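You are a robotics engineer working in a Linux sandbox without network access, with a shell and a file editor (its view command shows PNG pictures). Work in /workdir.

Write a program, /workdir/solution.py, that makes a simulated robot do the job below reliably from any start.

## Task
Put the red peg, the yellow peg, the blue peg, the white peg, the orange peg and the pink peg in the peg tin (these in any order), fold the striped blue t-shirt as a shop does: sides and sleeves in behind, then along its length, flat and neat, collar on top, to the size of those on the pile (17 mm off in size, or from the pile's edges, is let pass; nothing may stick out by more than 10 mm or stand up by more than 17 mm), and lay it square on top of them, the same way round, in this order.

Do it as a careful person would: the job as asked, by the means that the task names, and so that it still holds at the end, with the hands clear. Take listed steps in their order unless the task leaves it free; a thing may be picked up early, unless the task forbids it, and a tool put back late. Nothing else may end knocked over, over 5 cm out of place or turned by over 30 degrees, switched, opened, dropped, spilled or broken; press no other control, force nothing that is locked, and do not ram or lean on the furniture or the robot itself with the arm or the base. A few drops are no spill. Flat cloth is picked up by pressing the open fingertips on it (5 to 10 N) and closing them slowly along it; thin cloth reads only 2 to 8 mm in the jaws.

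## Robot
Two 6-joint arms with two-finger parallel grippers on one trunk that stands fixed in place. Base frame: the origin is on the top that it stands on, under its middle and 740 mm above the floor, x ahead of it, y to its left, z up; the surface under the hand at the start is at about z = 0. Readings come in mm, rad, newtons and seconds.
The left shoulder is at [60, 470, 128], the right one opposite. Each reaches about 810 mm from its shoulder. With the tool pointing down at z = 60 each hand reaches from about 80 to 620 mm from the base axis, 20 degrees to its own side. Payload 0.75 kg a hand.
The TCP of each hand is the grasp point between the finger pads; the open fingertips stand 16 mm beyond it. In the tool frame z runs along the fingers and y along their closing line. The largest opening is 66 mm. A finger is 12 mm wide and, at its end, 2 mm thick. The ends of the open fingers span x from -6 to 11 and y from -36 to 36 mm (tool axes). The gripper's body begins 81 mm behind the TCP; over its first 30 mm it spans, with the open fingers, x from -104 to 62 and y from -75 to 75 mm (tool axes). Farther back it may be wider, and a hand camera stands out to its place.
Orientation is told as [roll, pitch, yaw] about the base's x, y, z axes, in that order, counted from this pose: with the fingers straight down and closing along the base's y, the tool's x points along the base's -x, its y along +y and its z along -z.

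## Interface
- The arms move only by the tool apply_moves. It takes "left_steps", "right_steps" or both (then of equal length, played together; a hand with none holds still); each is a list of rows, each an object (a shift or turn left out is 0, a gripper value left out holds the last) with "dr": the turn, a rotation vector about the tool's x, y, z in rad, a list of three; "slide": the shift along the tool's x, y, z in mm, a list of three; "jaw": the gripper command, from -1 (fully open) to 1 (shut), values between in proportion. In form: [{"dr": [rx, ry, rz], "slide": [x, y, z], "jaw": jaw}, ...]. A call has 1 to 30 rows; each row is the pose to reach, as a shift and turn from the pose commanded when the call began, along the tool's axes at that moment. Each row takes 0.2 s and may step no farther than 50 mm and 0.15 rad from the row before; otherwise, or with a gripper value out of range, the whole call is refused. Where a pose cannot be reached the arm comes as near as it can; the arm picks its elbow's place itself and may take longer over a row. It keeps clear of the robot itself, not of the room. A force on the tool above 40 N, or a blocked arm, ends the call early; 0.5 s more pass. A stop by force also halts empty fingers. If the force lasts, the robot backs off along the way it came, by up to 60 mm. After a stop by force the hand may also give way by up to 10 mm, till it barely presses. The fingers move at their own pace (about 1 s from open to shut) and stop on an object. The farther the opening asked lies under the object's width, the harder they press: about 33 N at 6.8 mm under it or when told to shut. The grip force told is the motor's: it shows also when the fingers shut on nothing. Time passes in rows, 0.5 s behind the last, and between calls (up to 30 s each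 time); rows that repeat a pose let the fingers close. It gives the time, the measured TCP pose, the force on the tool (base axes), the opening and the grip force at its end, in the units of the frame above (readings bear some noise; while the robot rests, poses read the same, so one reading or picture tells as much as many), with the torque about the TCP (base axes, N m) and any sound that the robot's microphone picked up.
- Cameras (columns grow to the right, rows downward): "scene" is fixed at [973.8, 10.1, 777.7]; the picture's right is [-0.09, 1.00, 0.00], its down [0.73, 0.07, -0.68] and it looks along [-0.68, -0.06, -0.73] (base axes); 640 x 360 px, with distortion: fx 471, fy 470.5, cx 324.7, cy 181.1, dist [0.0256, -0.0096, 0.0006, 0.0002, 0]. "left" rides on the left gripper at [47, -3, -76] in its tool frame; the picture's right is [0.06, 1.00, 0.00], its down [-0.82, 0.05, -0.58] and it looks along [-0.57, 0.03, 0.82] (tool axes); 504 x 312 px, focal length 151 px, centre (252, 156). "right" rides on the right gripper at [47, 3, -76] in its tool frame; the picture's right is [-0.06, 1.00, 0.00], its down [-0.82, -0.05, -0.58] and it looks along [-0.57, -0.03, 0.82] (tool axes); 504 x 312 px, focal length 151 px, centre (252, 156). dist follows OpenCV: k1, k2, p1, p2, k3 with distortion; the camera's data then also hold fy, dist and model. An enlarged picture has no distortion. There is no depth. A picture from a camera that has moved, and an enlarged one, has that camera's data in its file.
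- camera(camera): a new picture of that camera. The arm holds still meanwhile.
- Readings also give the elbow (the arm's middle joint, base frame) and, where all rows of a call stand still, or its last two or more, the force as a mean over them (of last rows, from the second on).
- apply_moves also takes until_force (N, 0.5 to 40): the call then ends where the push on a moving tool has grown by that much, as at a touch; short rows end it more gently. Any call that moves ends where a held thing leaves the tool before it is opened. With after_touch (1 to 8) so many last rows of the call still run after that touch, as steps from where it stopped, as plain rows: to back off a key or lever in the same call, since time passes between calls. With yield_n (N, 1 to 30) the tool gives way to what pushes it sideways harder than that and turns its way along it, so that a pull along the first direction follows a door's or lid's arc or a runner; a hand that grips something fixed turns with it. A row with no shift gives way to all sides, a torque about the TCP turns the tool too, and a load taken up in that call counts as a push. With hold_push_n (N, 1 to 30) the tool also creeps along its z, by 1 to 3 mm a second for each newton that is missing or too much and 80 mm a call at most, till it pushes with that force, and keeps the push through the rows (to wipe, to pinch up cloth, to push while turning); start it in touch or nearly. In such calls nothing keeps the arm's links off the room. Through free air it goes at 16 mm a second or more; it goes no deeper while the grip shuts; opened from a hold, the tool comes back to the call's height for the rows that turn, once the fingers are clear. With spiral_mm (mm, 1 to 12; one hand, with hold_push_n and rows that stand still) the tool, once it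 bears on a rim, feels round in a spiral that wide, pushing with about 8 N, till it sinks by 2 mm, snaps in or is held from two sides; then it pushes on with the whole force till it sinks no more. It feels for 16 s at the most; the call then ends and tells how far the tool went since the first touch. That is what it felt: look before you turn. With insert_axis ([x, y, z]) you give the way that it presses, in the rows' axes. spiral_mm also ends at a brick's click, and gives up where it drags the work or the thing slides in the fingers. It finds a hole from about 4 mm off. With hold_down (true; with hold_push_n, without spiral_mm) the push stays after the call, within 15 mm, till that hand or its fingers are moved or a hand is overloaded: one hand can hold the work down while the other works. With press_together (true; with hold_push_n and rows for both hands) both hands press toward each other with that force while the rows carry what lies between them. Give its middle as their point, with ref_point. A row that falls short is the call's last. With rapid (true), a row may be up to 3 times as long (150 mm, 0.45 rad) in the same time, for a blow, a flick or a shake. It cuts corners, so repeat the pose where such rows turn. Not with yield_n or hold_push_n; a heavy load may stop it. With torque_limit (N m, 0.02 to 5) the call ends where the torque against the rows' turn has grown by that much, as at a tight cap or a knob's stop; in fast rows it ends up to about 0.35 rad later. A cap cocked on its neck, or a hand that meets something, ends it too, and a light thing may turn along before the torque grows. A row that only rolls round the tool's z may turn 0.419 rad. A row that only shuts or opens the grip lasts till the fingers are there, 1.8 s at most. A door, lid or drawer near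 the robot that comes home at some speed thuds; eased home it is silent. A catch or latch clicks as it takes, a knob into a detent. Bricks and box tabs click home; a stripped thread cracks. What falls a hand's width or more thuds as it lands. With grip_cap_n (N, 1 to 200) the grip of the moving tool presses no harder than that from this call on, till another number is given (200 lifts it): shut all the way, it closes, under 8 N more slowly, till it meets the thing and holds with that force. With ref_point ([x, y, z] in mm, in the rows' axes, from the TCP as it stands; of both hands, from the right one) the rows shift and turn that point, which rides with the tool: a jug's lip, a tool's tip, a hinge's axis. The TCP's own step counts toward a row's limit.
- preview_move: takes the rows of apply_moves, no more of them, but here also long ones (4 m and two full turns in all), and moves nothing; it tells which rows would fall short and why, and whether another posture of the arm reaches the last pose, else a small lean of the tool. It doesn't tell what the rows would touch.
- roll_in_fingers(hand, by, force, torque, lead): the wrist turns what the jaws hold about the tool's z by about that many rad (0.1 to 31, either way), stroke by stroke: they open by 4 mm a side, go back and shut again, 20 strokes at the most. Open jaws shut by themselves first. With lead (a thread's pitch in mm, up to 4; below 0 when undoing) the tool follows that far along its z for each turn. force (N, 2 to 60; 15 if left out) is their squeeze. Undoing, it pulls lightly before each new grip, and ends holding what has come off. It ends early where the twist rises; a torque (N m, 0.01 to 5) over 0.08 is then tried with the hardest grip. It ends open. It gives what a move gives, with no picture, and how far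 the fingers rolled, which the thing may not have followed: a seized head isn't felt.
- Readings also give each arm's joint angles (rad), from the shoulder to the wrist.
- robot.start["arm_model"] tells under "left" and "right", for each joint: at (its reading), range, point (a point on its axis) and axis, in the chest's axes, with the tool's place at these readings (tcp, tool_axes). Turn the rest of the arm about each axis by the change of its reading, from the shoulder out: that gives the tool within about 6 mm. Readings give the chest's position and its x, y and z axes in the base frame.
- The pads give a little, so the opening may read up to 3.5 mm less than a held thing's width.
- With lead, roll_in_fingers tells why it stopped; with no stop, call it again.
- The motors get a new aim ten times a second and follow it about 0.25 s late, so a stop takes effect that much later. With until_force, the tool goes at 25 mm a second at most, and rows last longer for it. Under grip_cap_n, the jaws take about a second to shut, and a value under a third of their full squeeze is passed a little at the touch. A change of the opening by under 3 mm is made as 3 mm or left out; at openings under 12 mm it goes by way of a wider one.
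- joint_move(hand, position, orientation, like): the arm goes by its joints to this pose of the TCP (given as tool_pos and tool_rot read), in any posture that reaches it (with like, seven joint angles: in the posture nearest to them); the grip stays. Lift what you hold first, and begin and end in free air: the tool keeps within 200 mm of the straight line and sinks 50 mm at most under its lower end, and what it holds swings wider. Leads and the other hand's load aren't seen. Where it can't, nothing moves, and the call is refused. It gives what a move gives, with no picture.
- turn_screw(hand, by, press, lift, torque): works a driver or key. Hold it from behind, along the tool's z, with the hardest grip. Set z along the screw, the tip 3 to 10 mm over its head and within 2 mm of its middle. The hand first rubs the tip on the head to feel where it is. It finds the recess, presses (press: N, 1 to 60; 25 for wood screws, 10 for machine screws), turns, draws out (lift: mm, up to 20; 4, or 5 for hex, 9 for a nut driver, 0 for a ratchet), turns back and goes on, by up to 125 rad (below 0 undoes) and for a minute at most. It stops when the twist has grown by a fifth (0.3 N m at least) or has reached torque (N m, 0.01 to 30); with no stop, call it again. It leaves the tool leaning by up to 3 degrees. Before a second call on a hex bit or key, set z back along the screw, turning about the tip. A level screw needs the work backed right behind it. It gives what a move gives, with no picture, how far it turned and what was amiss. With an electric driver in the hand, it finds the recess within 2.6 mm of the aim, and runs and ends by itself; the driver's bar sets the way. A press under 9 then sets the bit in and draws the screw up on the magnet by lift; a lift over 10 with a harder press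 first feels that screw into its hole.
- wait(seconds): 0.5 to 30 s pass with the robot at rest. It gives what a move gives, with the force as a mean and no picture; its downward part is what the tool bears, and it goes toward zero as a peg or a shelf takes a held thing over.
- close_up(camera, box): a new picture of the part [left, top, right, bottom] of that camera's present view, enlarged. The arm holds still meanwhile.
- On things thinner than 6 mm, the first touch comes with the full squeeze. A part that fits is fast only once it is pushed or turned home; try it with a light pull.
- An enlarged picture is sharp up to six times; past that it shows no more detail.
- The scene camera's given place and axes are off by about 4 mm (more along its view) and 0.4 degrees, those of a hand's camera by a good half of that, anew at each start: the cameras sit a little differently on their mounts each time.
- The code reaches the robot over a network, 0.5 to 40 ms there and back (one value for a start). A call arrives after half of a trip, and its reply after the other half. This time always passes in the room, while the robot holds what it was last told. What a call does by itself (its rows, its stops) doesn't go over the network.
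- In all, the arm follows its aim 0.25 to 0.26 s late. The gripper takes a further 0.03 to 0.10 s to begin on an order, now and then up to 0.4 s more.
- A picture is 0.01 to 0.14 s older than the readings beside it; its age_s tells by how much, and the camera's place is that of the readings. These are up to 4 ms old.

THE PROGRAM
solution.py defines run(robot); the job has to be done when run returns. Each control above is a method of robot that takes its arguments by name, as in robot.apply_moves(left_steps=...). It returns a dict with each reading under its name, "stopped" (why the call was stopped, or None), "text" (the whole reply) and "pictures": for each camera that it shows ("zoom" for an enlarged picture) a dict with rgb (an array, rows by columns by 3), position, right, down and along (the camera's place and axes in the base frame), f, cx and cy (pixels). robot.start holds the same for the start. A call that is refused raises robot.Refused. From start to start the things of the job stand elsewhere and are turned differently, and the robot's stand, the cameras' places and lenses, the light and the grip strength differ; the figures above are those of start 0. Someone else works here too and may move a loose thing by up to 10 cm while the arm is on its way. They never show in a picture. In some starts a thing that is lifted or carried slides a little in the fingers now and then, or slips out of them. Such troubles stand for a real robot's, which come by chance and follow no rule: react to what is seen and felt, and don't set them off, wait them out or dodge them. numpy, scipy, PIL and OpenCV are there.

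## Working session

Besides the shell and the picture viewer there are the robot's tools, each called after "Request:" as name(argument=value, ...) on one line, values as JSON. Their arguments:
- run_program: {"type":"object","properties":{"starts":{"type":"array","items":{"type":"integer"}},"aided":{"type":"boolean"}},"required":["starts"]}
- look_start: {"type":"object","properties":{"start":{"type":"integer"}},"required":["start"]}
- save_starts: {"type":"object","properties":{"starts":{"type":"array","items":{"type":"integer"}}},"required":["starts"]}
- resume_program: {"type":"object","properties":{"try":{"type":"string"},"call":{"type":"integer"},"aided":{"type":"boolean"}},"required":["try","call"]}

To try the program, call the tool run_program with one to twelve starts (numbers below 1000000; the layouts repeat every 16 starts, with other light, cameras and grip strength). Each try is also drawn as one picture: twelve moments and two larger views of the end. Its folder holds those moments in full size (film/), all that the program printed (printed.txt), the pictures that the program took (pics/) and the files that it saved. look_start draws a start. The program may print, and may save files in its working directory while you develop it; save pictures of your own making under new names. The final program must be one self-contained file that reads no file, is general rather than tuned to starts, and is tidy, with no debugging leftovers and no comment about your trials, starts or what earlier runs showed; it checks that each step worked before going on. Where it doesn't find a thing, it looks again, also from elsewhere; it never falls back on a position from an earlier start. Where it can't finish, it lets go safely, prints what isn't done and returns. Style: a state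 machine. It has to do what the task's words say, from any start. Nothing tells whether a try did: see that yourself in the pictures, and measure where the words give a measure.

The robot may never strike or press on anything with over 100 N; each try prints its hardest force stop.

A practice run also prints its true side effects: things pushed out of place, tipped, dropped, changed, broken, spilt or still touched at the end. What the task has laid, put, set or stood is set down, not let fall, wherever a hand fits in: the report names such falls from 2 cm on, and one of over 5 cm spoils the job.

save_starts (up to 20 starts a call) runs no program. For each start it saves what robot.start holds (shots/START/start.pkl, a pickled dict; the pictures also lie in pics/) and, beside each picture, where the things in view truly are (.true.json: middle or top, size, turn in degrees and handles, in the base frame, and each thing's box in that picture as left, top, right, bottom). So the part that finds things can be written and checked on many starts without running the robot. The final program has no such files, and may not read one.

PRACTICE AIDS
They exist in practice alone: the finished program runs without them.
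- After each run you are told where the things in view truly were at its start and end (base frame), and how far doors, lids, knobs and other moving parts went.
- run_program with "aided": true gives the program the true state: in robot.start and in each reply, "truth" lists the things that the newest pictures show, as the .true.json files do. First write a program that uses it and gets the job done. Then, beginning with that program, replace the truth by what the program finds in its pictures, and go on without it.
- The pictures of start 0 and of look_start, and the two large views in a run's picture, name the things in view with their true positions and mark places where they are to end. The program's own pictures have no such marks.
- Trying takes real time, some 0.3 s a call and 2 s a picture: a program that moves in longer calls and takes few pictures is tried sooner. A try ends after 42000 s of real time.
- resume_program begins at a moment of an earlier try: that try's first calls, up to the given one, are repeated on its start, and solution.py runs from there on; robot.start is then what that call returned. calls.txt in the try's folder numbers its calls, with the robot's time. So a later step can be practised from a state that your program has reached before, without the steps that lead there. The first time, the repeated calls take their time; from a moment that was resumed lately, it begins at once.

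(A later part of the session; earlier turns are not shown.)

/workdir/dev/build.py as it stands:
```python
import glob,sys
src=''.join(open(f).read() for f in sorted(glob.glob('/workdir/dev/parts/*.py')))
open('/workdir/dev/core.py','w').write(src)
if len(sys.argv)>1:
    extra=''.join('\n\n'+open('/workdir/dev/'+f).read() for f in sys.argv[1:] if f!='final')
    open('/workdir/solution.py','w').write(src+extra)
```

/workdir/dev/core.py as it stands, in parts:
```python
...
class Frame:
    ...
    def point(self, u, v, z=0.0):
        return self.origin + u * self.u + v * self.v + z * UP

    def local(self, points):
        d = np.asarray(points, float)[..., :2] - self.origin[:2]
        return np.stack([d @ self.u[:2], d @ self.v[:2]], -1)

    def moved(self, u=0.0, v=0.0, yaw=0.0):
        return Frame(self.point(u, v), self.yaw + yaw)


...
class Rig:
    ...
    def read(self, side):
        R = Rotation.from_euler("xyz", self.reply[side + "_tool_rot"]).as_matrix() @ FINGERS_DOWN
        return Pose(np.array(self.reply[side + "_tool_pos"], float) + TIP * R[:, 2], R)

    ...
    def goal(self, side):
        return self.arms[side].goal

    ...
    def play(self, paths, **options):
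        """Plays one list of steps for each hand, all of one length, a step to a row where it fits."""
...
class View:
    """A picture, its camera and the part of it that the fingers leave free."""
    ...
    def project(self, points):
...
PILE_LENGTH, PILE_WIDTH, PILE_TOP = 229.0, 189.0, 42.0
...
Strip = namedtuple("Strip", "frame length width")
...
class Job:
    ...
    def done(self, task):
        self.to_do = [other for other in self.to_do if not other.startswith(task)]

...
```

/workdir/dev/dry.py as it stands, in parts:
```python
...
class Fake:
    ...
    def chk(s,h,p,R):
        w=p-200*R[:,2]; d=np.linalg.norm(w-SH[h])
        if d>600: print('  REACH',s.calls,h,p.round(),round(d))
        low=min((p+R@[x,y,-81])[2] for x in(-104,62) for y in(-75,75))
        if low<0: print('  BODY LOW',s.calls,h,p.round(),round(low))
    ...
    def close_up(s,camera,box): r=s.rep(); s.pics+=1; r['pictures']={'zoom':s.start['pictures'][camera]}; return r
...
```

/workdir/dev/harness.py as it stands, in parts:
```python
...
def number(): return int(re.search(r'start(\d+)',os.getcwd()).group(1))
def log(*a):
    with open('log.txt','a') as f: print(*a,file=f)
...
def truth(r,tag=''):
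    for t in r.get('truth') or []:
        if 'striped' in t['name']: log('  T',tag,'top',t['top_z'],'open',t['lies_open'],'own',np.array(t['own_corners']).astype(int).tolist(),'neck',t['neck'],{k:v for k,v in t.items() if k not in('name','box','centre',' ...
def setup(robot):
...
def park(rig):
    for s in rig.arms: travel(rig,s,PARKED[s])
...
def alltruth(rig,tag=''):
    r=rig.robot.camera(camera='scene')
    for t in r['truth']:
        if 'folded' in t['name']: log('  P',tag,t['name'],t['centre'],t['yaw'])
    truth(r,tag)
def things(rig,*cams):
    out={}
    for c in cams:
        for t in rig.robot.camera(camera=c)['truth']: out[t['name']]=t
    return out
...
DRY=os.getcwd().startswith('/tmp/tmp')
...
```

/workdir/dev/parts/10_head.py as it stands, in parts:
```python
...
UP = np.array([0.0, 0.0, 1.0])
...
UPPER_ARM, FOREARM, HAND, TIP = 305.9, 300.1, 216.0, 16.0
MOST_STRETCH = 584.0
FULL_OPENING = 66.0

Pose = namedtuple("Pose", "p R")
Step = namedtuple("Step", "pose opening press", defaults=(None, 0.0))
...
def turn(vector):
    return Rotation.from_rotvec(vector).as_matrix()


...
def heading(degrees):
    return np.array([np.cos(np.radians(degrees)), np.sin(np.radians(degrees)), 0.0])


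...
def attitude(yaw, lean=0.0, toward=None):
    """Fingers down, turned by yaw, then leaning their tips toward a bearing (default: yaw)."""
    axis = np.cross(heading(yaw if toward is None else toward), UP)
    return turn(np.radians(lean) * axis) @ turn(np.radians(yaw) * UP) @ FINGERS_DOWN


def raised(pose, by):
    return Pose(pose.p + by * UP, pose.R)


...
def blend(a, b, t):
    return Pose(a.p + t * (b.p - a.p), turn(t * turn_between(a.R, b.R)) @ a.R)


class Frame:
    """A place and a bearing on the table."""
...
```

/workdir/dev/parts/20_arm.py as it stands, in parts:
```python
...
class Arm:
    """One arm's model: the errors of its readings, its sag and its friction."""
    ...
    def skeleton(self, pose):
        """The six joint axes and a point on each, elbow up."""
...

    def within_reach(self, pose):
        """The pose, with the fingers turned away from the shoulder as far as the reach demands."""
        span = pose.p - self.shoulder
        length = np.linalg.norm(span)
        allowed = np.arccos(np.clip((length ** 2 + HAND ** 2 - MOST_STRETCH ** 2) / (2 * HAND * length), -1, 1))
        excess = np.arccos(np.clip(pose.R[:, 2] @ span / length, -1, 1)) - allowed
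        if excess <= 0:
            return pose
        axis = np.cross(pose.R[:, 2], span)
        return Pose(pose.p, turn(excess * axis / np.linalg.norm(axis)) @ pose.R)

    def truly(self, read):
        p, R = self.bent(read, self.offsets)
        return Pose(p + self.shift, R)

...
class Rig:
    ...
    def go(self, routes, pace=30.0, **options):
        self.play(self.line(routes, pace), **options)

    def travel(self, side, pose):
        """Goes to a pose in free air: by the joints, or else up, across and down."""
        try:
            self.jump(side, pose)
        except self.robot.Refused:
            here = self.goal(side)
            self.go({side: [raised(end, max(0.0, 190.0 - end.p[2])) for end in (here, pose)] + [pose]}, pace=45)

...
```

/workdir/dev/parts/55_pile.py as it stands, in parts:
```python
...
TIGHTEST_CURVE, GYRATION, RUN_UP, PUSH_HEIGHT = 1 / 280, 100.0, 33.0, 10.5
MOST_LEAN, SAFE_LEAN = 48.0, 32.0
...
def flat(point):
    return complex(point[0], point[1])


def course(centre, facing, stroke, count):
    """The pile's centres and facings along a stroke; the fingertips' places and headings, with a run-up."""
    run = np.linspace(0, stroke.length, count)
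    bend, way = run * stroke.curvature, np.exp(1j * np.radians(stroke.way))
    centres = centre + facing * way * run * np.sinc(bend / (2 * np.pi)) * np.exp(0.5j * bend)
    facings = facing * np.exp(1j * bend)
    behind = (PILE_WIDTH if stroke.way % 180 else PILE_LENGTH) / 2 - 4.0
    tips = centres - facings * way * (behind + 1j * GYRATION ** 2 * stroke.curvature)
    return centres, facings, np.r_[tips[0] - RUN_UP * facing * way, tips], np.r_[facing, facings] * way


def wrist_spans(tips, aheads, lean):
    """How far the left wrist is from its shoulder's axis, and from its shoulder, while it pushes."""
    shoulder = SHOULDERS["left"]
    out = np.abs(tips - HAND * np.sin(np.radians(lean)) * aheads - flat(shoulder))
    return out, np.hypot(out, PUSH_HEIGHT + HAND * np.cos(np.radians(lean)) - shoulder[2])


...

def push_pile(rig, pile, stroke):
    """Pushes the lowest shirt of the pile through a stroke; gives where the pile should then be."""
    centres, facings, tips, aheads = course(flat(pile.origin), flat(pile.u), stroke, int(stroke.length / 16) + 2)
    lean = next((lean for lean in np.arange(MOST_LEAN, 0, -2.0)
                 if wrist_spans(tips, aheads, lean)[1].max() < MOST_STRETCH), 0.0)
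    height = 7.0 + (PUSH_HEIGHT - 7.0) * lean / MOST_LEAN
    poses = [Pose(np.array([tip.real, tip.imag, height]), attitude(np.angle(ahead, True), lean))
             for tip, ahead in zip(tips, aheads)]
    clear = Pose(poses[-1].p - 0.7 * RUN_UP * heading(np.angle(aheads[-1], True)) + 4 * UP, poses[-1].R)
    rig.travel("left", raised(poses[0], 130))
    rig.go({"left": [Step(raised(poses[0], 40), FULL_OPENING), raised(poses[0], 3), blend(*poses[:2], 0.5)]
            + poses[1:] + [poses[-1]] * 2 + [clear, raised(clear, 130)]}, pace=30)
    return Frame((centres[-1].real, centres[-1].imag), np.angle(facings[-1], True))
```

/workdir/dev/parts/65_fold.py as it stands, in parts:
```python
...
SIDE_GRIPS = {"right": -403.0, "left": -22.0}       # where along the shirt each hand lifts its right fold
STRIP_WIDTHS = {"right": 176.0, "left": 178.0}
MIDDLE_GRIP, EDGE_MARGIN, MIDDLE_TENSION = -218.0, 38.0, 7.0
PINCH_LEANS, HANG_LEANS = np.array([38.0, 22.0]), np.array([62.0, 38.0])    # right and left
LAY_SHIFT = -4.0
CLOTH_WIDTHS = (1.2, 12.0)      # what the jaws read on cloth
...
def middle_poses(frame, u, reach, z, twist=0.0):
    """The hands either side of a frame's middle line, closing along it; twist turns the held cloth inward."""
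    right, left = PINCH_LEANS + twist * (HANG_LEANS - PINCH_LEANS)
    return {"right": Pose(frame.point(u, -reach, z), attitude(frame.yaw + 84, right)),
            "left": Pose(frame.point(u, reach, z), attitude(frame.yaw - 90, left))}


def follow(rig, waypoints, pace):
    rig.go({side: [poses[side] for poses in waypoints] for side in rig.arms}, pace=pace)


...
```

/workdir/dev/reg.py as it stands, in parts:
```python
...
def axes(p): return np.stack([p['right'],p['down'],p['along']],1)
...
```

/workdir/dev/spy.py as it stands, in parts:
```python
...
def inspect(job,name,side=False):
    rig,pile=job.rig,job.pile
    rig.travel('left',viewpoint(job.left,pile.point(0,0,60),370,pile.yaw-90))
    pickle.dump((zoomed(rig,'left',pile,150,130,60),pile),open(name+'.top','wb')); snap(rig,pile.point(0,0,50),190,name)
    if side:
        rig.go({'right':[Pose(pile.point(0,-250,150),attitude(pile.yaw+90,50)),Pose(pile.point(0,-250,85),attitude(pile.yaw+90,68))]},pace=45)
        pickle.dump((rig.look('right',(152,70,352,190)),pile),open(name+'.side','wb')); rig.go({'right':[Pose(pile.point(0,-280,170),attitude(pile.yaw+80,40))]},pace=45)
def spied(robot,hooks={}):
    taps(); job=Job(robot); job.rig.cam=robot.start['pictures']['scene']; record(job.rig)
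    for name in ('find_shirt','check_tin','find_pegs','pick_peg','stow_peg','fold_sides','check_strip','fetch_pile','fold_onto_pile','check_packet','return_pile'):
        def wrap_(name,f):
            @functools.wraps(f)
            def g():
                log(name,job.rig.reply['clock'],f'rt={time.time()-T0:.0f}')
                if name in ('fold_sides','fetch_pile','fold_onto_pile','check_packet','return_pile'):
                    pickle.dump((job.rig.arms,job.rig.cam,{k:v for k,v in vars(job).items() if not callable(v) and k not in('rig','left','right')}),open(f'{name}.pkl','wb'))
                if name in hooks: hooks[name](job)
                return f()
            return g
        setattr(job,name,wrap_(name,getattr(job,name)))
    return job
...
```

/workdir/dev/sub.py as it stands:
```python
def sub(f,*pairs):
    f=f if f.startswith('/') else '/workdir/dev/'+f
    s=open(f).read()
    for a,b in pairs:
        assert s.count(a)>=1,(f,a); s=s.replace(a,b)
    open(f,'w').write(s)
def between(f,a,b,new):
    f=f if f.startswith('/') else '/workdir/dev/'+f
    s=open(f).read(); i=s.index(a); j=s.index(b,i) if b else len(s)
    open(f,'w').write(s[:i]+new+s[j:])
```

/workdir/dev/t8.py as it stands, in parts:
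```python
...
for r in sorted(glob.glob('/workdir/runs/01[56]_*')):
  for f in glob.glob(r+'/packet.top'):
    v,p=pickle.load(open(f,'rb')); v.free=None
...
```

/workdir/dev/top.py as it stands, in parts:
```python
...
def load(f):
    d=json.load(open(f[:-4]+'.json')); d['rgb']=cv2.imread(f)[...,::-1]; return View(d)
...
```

View /workdir/dev/m1.png

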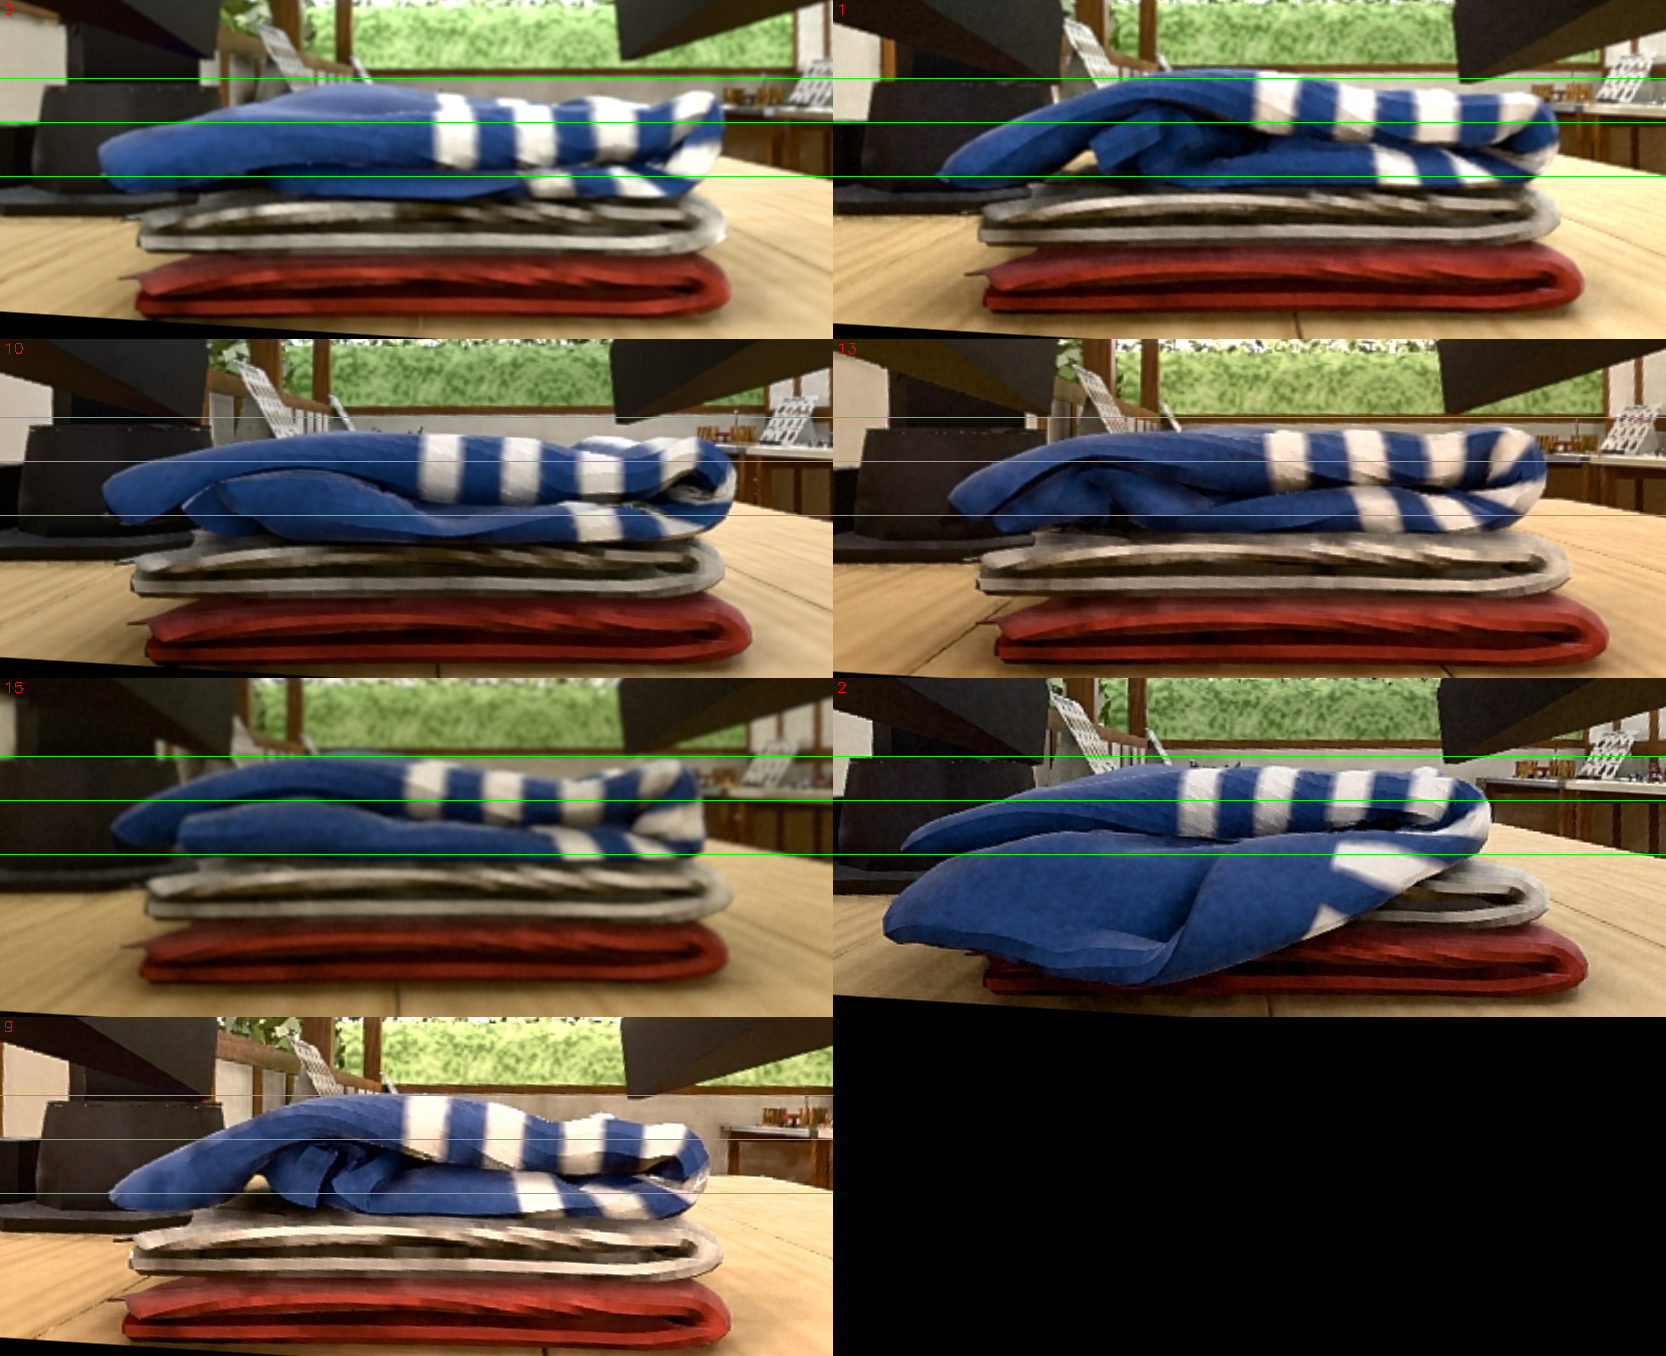

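```bash
cd /workdir/runs; ls 018_start0/pics | tail -8; python3 - <<'E'
import glob,json
for s in (0,1,10,9):
    fs=sorted(glob.glob(f'/workdir/runs/018_start{s}/pics/*.true.json'))
    print(s,len(fs))
    if fs:
        print(open(fs[-1]).read()[:1500])
E
python3 - <<'E'
import json,glob
t=json.load(open(glob.glob('/workdir/shots/0/pics/*scene.true.json')[0]))
t=t if isinstance(t,list) else next(v for v in t.values() if isinstance(v,list))
for x in t:
    if 'shirt' in x['name']: print(x)
E
grep -h " T " /workdir/runs/01[3-6]*/log.txt | awk '{print $2,$4}' | sort | uniq -c | sort -k2 | head -70; nproc
```

```text
224_left.json
224_left.png
229_left.json
229_left.png
235_left.json
235_left.png
237_scene.json
237_scene.png
0 0
1 0
10 0
9 0
{'name': 'striped blue t-shirt', 'centre': [334.0, 200.0, 2.0], 'corners': [[565.0, 33.0, 2.0], [566.0, 366.0, 2.0], [219.0, 452.0, 3.0], [219.0, -52.0, 3.0]], 'top_z': 8.0, 'own_corners': [[565.0, 33.0, 2.0], [566.0, 366.0, 2.0], [219.0, 452.0, 3.0], [219.0, -52.0, 3.0]], 'lies_open': 1.0, 'neck': [131.0, 200.0, 2.0], 'box': [321, 141, 556, 325]}
      1 back0 74.0
      1 back0 75.0
      1 back1 74.0
      1 back1 75.0
      1 near 20.0
      1 near 21.0
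      2 near 23.0
      4 near 24.0
      2 near 25.0
      2 near 26.0
      2 packet 74.0
      1 packet 76.0
      2 packet 77.0
      1 packet 78.0
      4 packet 79.0
      3 packet 80.0
      1 packet 81.0
      1 packet 82.0
      1 packet 83.0
     30 top open
2
```

```bash
cd /workdir/dev; python3 - <<'E'
from sub import *
sub('parts/10_head.py',("MOST_STRETCH = 584.0\n","MOST_STRETCH = 584.0\nMOST_BEND, MOST_ROLL = 2.1, 2.85       # of the wrist, in rad\n"))
between('parts/20_arm.py','    def within_reach(self, pose):','    def truly(self','''    def wrist(self, pose):
        """How far the wrist is bent, and how far it is rolled."""
        along, pitch, fingers = self.skeleton(pose)[0][3:]
        return np.arccos(np.clip([along @ fingers, pitch @ pose.R[:, 1]], -1, 1))

    def within_reach(self, pose):
        """The pose, with the fingers turned away from the shoulder as far as arm and wrist demand."""
        span = pose.p - self.shoulder
        length = np.linalg.norm(span)
        allowed = np.arccos(np.clip((length ** 2 + HAND ** 2 - MOST_STRETCH ** 2) / (2 * HAND * length), -1, 1))
        excess = np.arccos(np.clip(pose.R[:, 2] @ span / length, -1, 1)) - allowed
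        axis = np.cross(pose.R[:, 2], span)
        axis /= np.linalg.norm(axis)
        pose = Pose(pose.p, turn(max(excess, 0.0) * axis) @ pose.R)
        for _ in range(3):
            pose = Pose(pose.p, turn(max(self.wrist(pose)[0] - MOST_BEND, 0.0) * axis) @ pose.R)
        return pose

''')
between('parts/55_pile.py','def push_pile',None,'''def push_pile(rig, pile, stroke):
    """Pushes the lowest shirt of the pile through a stroke; gives where the pile should then be."""
    centres, facings, tips, aheads = course(flat(pile.origin), flat(pile.u), stroke, int(stroke.length / 16) + 2)
    lean = next((lean for lean in np.arange(MOST_LEAN, 0, -2.0)
                 if wrist_spans(tips, aheads, lean)[1].max() < MOST_STRETCH), 0.0)
    for spin, lean in ((0.0, lean), (180.0, min(lean, SAFE_LEAN))):
        height = 7.0 + (PUSH_HEIGHT - 7.0) * lean / MOST_LEAN
        poses = [Pose(np.array([tip.real, tip.imag, height]), attitude(way + spin, lean, way))
                 for tip, way in zip(tips, np.angle(aheads, True))]
        if max(rig.arms["left"].wrist(pose)[1] for pose in poses) < MOST_ROLL:
            break
    clear = Pose(poses[-1].p - 0.7 * RUN_UP * heading(np.angle(aheads[-1], True)) + 4 * UP, poses[-1].R)
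    rig.travel("left", raised(poses[0], 130))
    rig.go({"left": [Step(raised(poses[0], 40), FULL_OPENING), raised(poses[0], 3), blend(*poses[:2], 0.5)]
            + poses[1:] + [poses[-1]] * 2 + [clear, raised(clear, 130)]}, pace=30)
    return Frame((centres[-1].real, centres[-1].imag), np.angle(facings[-1], True))
''')
sub('parts/55_pile.py',("/ 2 - 4.0","/ 2 - 1.0"))
sub('dry.py',("        low=min(","""        b,r=core.Arm(h).wrist(core.Pose(p+16*R[:,2],R))
        if b>2.17 or r>3.0: print('  WRIST',s.calls,h,p.round(),round(b,2),round(r,2))
        low=min("""))
E
python3 build.py; python3 dry2.py 2>&1 | cut -c1-200 | head -80
```

```text
   0 {'right': ([166.0, 120.0, 3.0], 16, 15), 'left': ([547.0, 118.0, 3.0], 8, 0)}
0 ['put the pegs in the tin'] 89 [545.  40.   0.]
   1 {'right': ([148.0, 66.0, 3.0], 0, -1), 'left': ([529.0, 56.0, 3.0], 18, -1)}
1 ['put the pegs in the tin'] 90 [545.  40.   0.]
   2 {'right': ([163.0, 120.0, 3.0], 16, 15), 'left': ([544.0, 121.0, 3.0], 8, 0)}
2 ['put the pegs in the tin'] 91 [545.  40.   0.]
   3 {'right': ([166.0, 120.0, 3.0], 16, 15), 'left': ([547.0, 120.0, 3.0], 8, 0)}
3 ['put the pegs in the tin'] 96 [545.  40.   0.]
   4 {'right': ([158.0, 120.0, 3.0], 14, 18), 'left': ([539.0, 118.0, 3.0], 6, 0)}
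4 ['put the pegs in the tin'] 90 [545.  40.   0.]
   5 {'right': ([215.0, 72.0, 3.0], 0, -1), 'left': ([596.0, 67.0, 3.0], 32, -4)}
5 ['put the pegs in the tin'] 81 [545.  40.   0.]
   6 {'right': ([173.0, 65.0, 3.0], 0, -1), 'left': ([554.0, 57.0, 3.0], 24, -1)}
6 ['put the pegs in the tin'] 87 [545.  40.   0.]
   7 {'right': ([214.0, 18.0, 3.0], 0, 0), 'left': ([595.0, 18.0, 3.0], 44, -6)}
7 ['put the pegs in the tin'] 88 [545.  40.   0.]
   8 {'right': ([165.0, 118.0, 3.0], 16, 12), 'left': ([546.0, 118.0, 3.0], 8, 0)}
8 ['put the pegs in the tin'] 91 [545.  40.   0.]
   9 {'right': ([195.0, 54.0, 3.0], 0, 0), 'left': ([576.0, 54.0, 3.0], 30, -3)}
9 ['put the pegs in the tin'] 96 [545.  40.   0.]
   10 {'right': ([166.0, 119.0, 3.0], 16, 15), 'left': ([547.0, 117.0, 3.0], 10, 0)}
10 ['put the pegs in the tin'] 90 [545.  40.   0.]
   11 {'right': ([165.0, 116.0, 3.0], 14, 12), 'left': ([546.0, 114.0, 3.0], 10, 0)}
11 ['put the pegs in the tin'] 76 [545.  40.   0.]
   12 {'right': ([163.0, 24.0, 3.0], 0, 1), 'left': ([544.0, 27.0, 3.0], 30, -2)}
12 ['put the pegs in the tin'] 88 [545.  40.   0.]
   13 {'right': ([240.0, 61.0, 3.0], 0, 1), 'left': ([621.0, 66.0, 3.0], 40, -2)}
13 ['put the pegs in the tin'] 90 [545.  40.   0.]
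   14 {'right': ([161.0, 117.0, 3.0], 14, 16), 'left': ([542.0, 120.0, 3.0], 8, 1)}
14 ['put the pegs in the tin'] 91 [545.  40.   0.]
   15 {'right': ([166.0, 70.0, 3.0], 0, 0), 'left': ([547.0, 67.0, 3.0], 20, 0)}
15 ['put the pegs in the tin'] 81 [545.  40.   0.]
```

```bash
cd /workdir/dev; python3 - <<'E'
from sub import *
sub('parts/65_fold.py',('{"right": 176.0, "left": 178.0}','{"right": 181.0, "left": 183.0}'),
 ('MIDDLE_GRIP, EDGE_MARGIN, MIDDLE_TENSION = -218.0, 38.0, 7.0','MIDDLE_GRIP, EDGE_MARGIN, MIDDLE_TENSION = -218.0, 30.0, 7.0'),
 ('np.array([38.0, 22.0]), np.array([62.0, 38.0])','np.array([34.0, 20.0]), np.array([65.0, 42.0])'),('LAY_SHIFT = -4.0','LAY_SHIFT = 0.0'))
sub('harness.py',("'neck',t['neck'],","'neck',t['neck'],'c',t['centre'],'cor',np.array(t['corners'])[:,:2].astype(int).tolist(),"))
E
python3 build.py
cat >> spy.py <<'E'
def cloth_job(robot,hooks={}):
    """the job from fold_sides on, with the cached calibration"""
    job=spied(robot,hooks); rig=job.rig; (o,y),vals=pickle.load(open(f'/workdir/dev/cache/{number()%16}.pkl','rb')); job.shirt=Frame(o,y)
    for a,v in zip(rig.arms.values(),vals): a.offsets,a.shift,a.mount=v
    for s in rig.arms: rig.arms[s].goal=rig.pose(s)
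    job.park('left','right'); t=things(rig,'scene')['peg tin']; job.tin=Frame(t['centre'],t['yaw']+90); job.done('put the pegs')
    real=job.fold_sides; job.find_shirt=functools.wraps(job.find_shirt)(lambda:real)
    if DRY:
        core.locate_open_shirt=lambda v:job.shirt; core.measure_strip=lambda v,p:Strip(p,430,176); core.measure_packet=lambda *a:np.zeros(4); job.pile=Frame((390,590),0); job.sight_pile=lambda:None
    return job
def rel(rig,f,tag,c=None,half=200):
    """the truth of the shirt in a frame, with a scene zoom"""
    v=View(rig.cam); c=f.point(0,0,130) if c is None else c; uv=v.project(c); w=min(half*16/9*v.focal[0]/((c-v.position)@v.axes[:,2]),320); h=w*9/16
    u=np.clip(uv[0],w,640-w); vv=np.clip(uv[1],h,360-h); r=rig.robot.close_up(camera='scene',box=[int(u-w),int(vv-h),int(u+w),int(vv+h)])
    for t in r.get('truth') or []:
        if 'striped' in t['name']:
            L=lambda p:[*np.round(f.local(p)).astype(int).tolist(),int(p[2])]
            log('  R',tag,'top',t['top_z'],'own',[L(p) for p in t['own_corners']],'neck',L(t['neck']),'cor',[L(p)[:2] for p in t['corners']])
E
cat > ../solution.py <<'E'
import sys; sys.path.insert(0,'/workdir/dev')
from spy import *
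STARTS=[0,1,2,3,4,5,6,7,9,13,15,11]
PATHS=[(-218,[(-150,235)],[(-125,200),(-25,115)]),
       (-218,[(-165,235)],[(-165,200),(-100,195),(-25,115)]),
       (-218,[(-165,235)],[(-165,175),(-90,170),(-10,100)]),
       (-226,[(-165,240)],[(-165,205),(-100,200),(-25,118)])]
@guarded
def run(robot):
    core.MIDDLE_GRIP,first,way=PATHS[STARTS.index(number())%4]
    def lay(rig,strip,grip,pile):
        G=core.MIDDLE_GRIP; reach,top=grip+MIDDLE_TENSION,pile.moved(v=LAY_SHIFT)
        follow(rig,[middle_poses(strip,G,grip+2,20),middle_poses(strip,G-20,reach,130,.5),middle_poses(strip,G-40,reach,240,1)]+[middle_poses(top,u,reach,PILE_TOP+z,1) for u,z in first],30)
        rel(rig,pile,'hang'); rig.look('left')
        follow(rig,[middle_poses(top,u,reach,PILE_TOP+z,1) for u,z in way[:-1]],20)
        rel(rig,pile,'touch'); rig.look('left')
        follow(rig,[middle_poses(top,u,reach,PILE_TOP+z,1) for u,z in way[-1:]],20)
        rel(rig,pile,'mid')
        follow(rig,[middle_poses(top,u,reach,PILE_TOP+z,t) for u,z,t in((62,38,.5),(87,24,0))],20)
        rig.play({side:[Step(rig.goal(side),50.0)] for side in rig.arms})
        follow(rig,[middle_poses(top,108,reach,PILE_TOP+27),middle_poses(top,100,reach+25,150)],14)
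    core.lay_on_pile=lay
    def look(job):
        if job.loaded and not os.path.exists('packet.top'): inspect(job,'packet',True); rel(job.rig,job.pile,'packet')
    job=cloth_job(robot,{'return_pile':look,'fetch_pile':lambda job:rel(job.rig,job.strip.frame,'strip',job.strip.frame.point(-220,0))}); job.run(); alltruth(job.rig,'end')
E
python3 dry.py 0 1 2 3 2>&1 | tail -20
```

```text
Done.
0 ok 60 calls 101 s 16 pics /tmp/tmp4_09x7zt_start0
Done.
1 ok 60 calls 101 s 16 pics /tmp/tmpy4g02i1v_start1
Done.
2 ok 60 calls 102 s 16 pics /tmp/tmpboa9_w4o_start2
Done.
3 ok 60 calls 102 s 16 pics /tmp/tmp_dqkbhwx_start3
```

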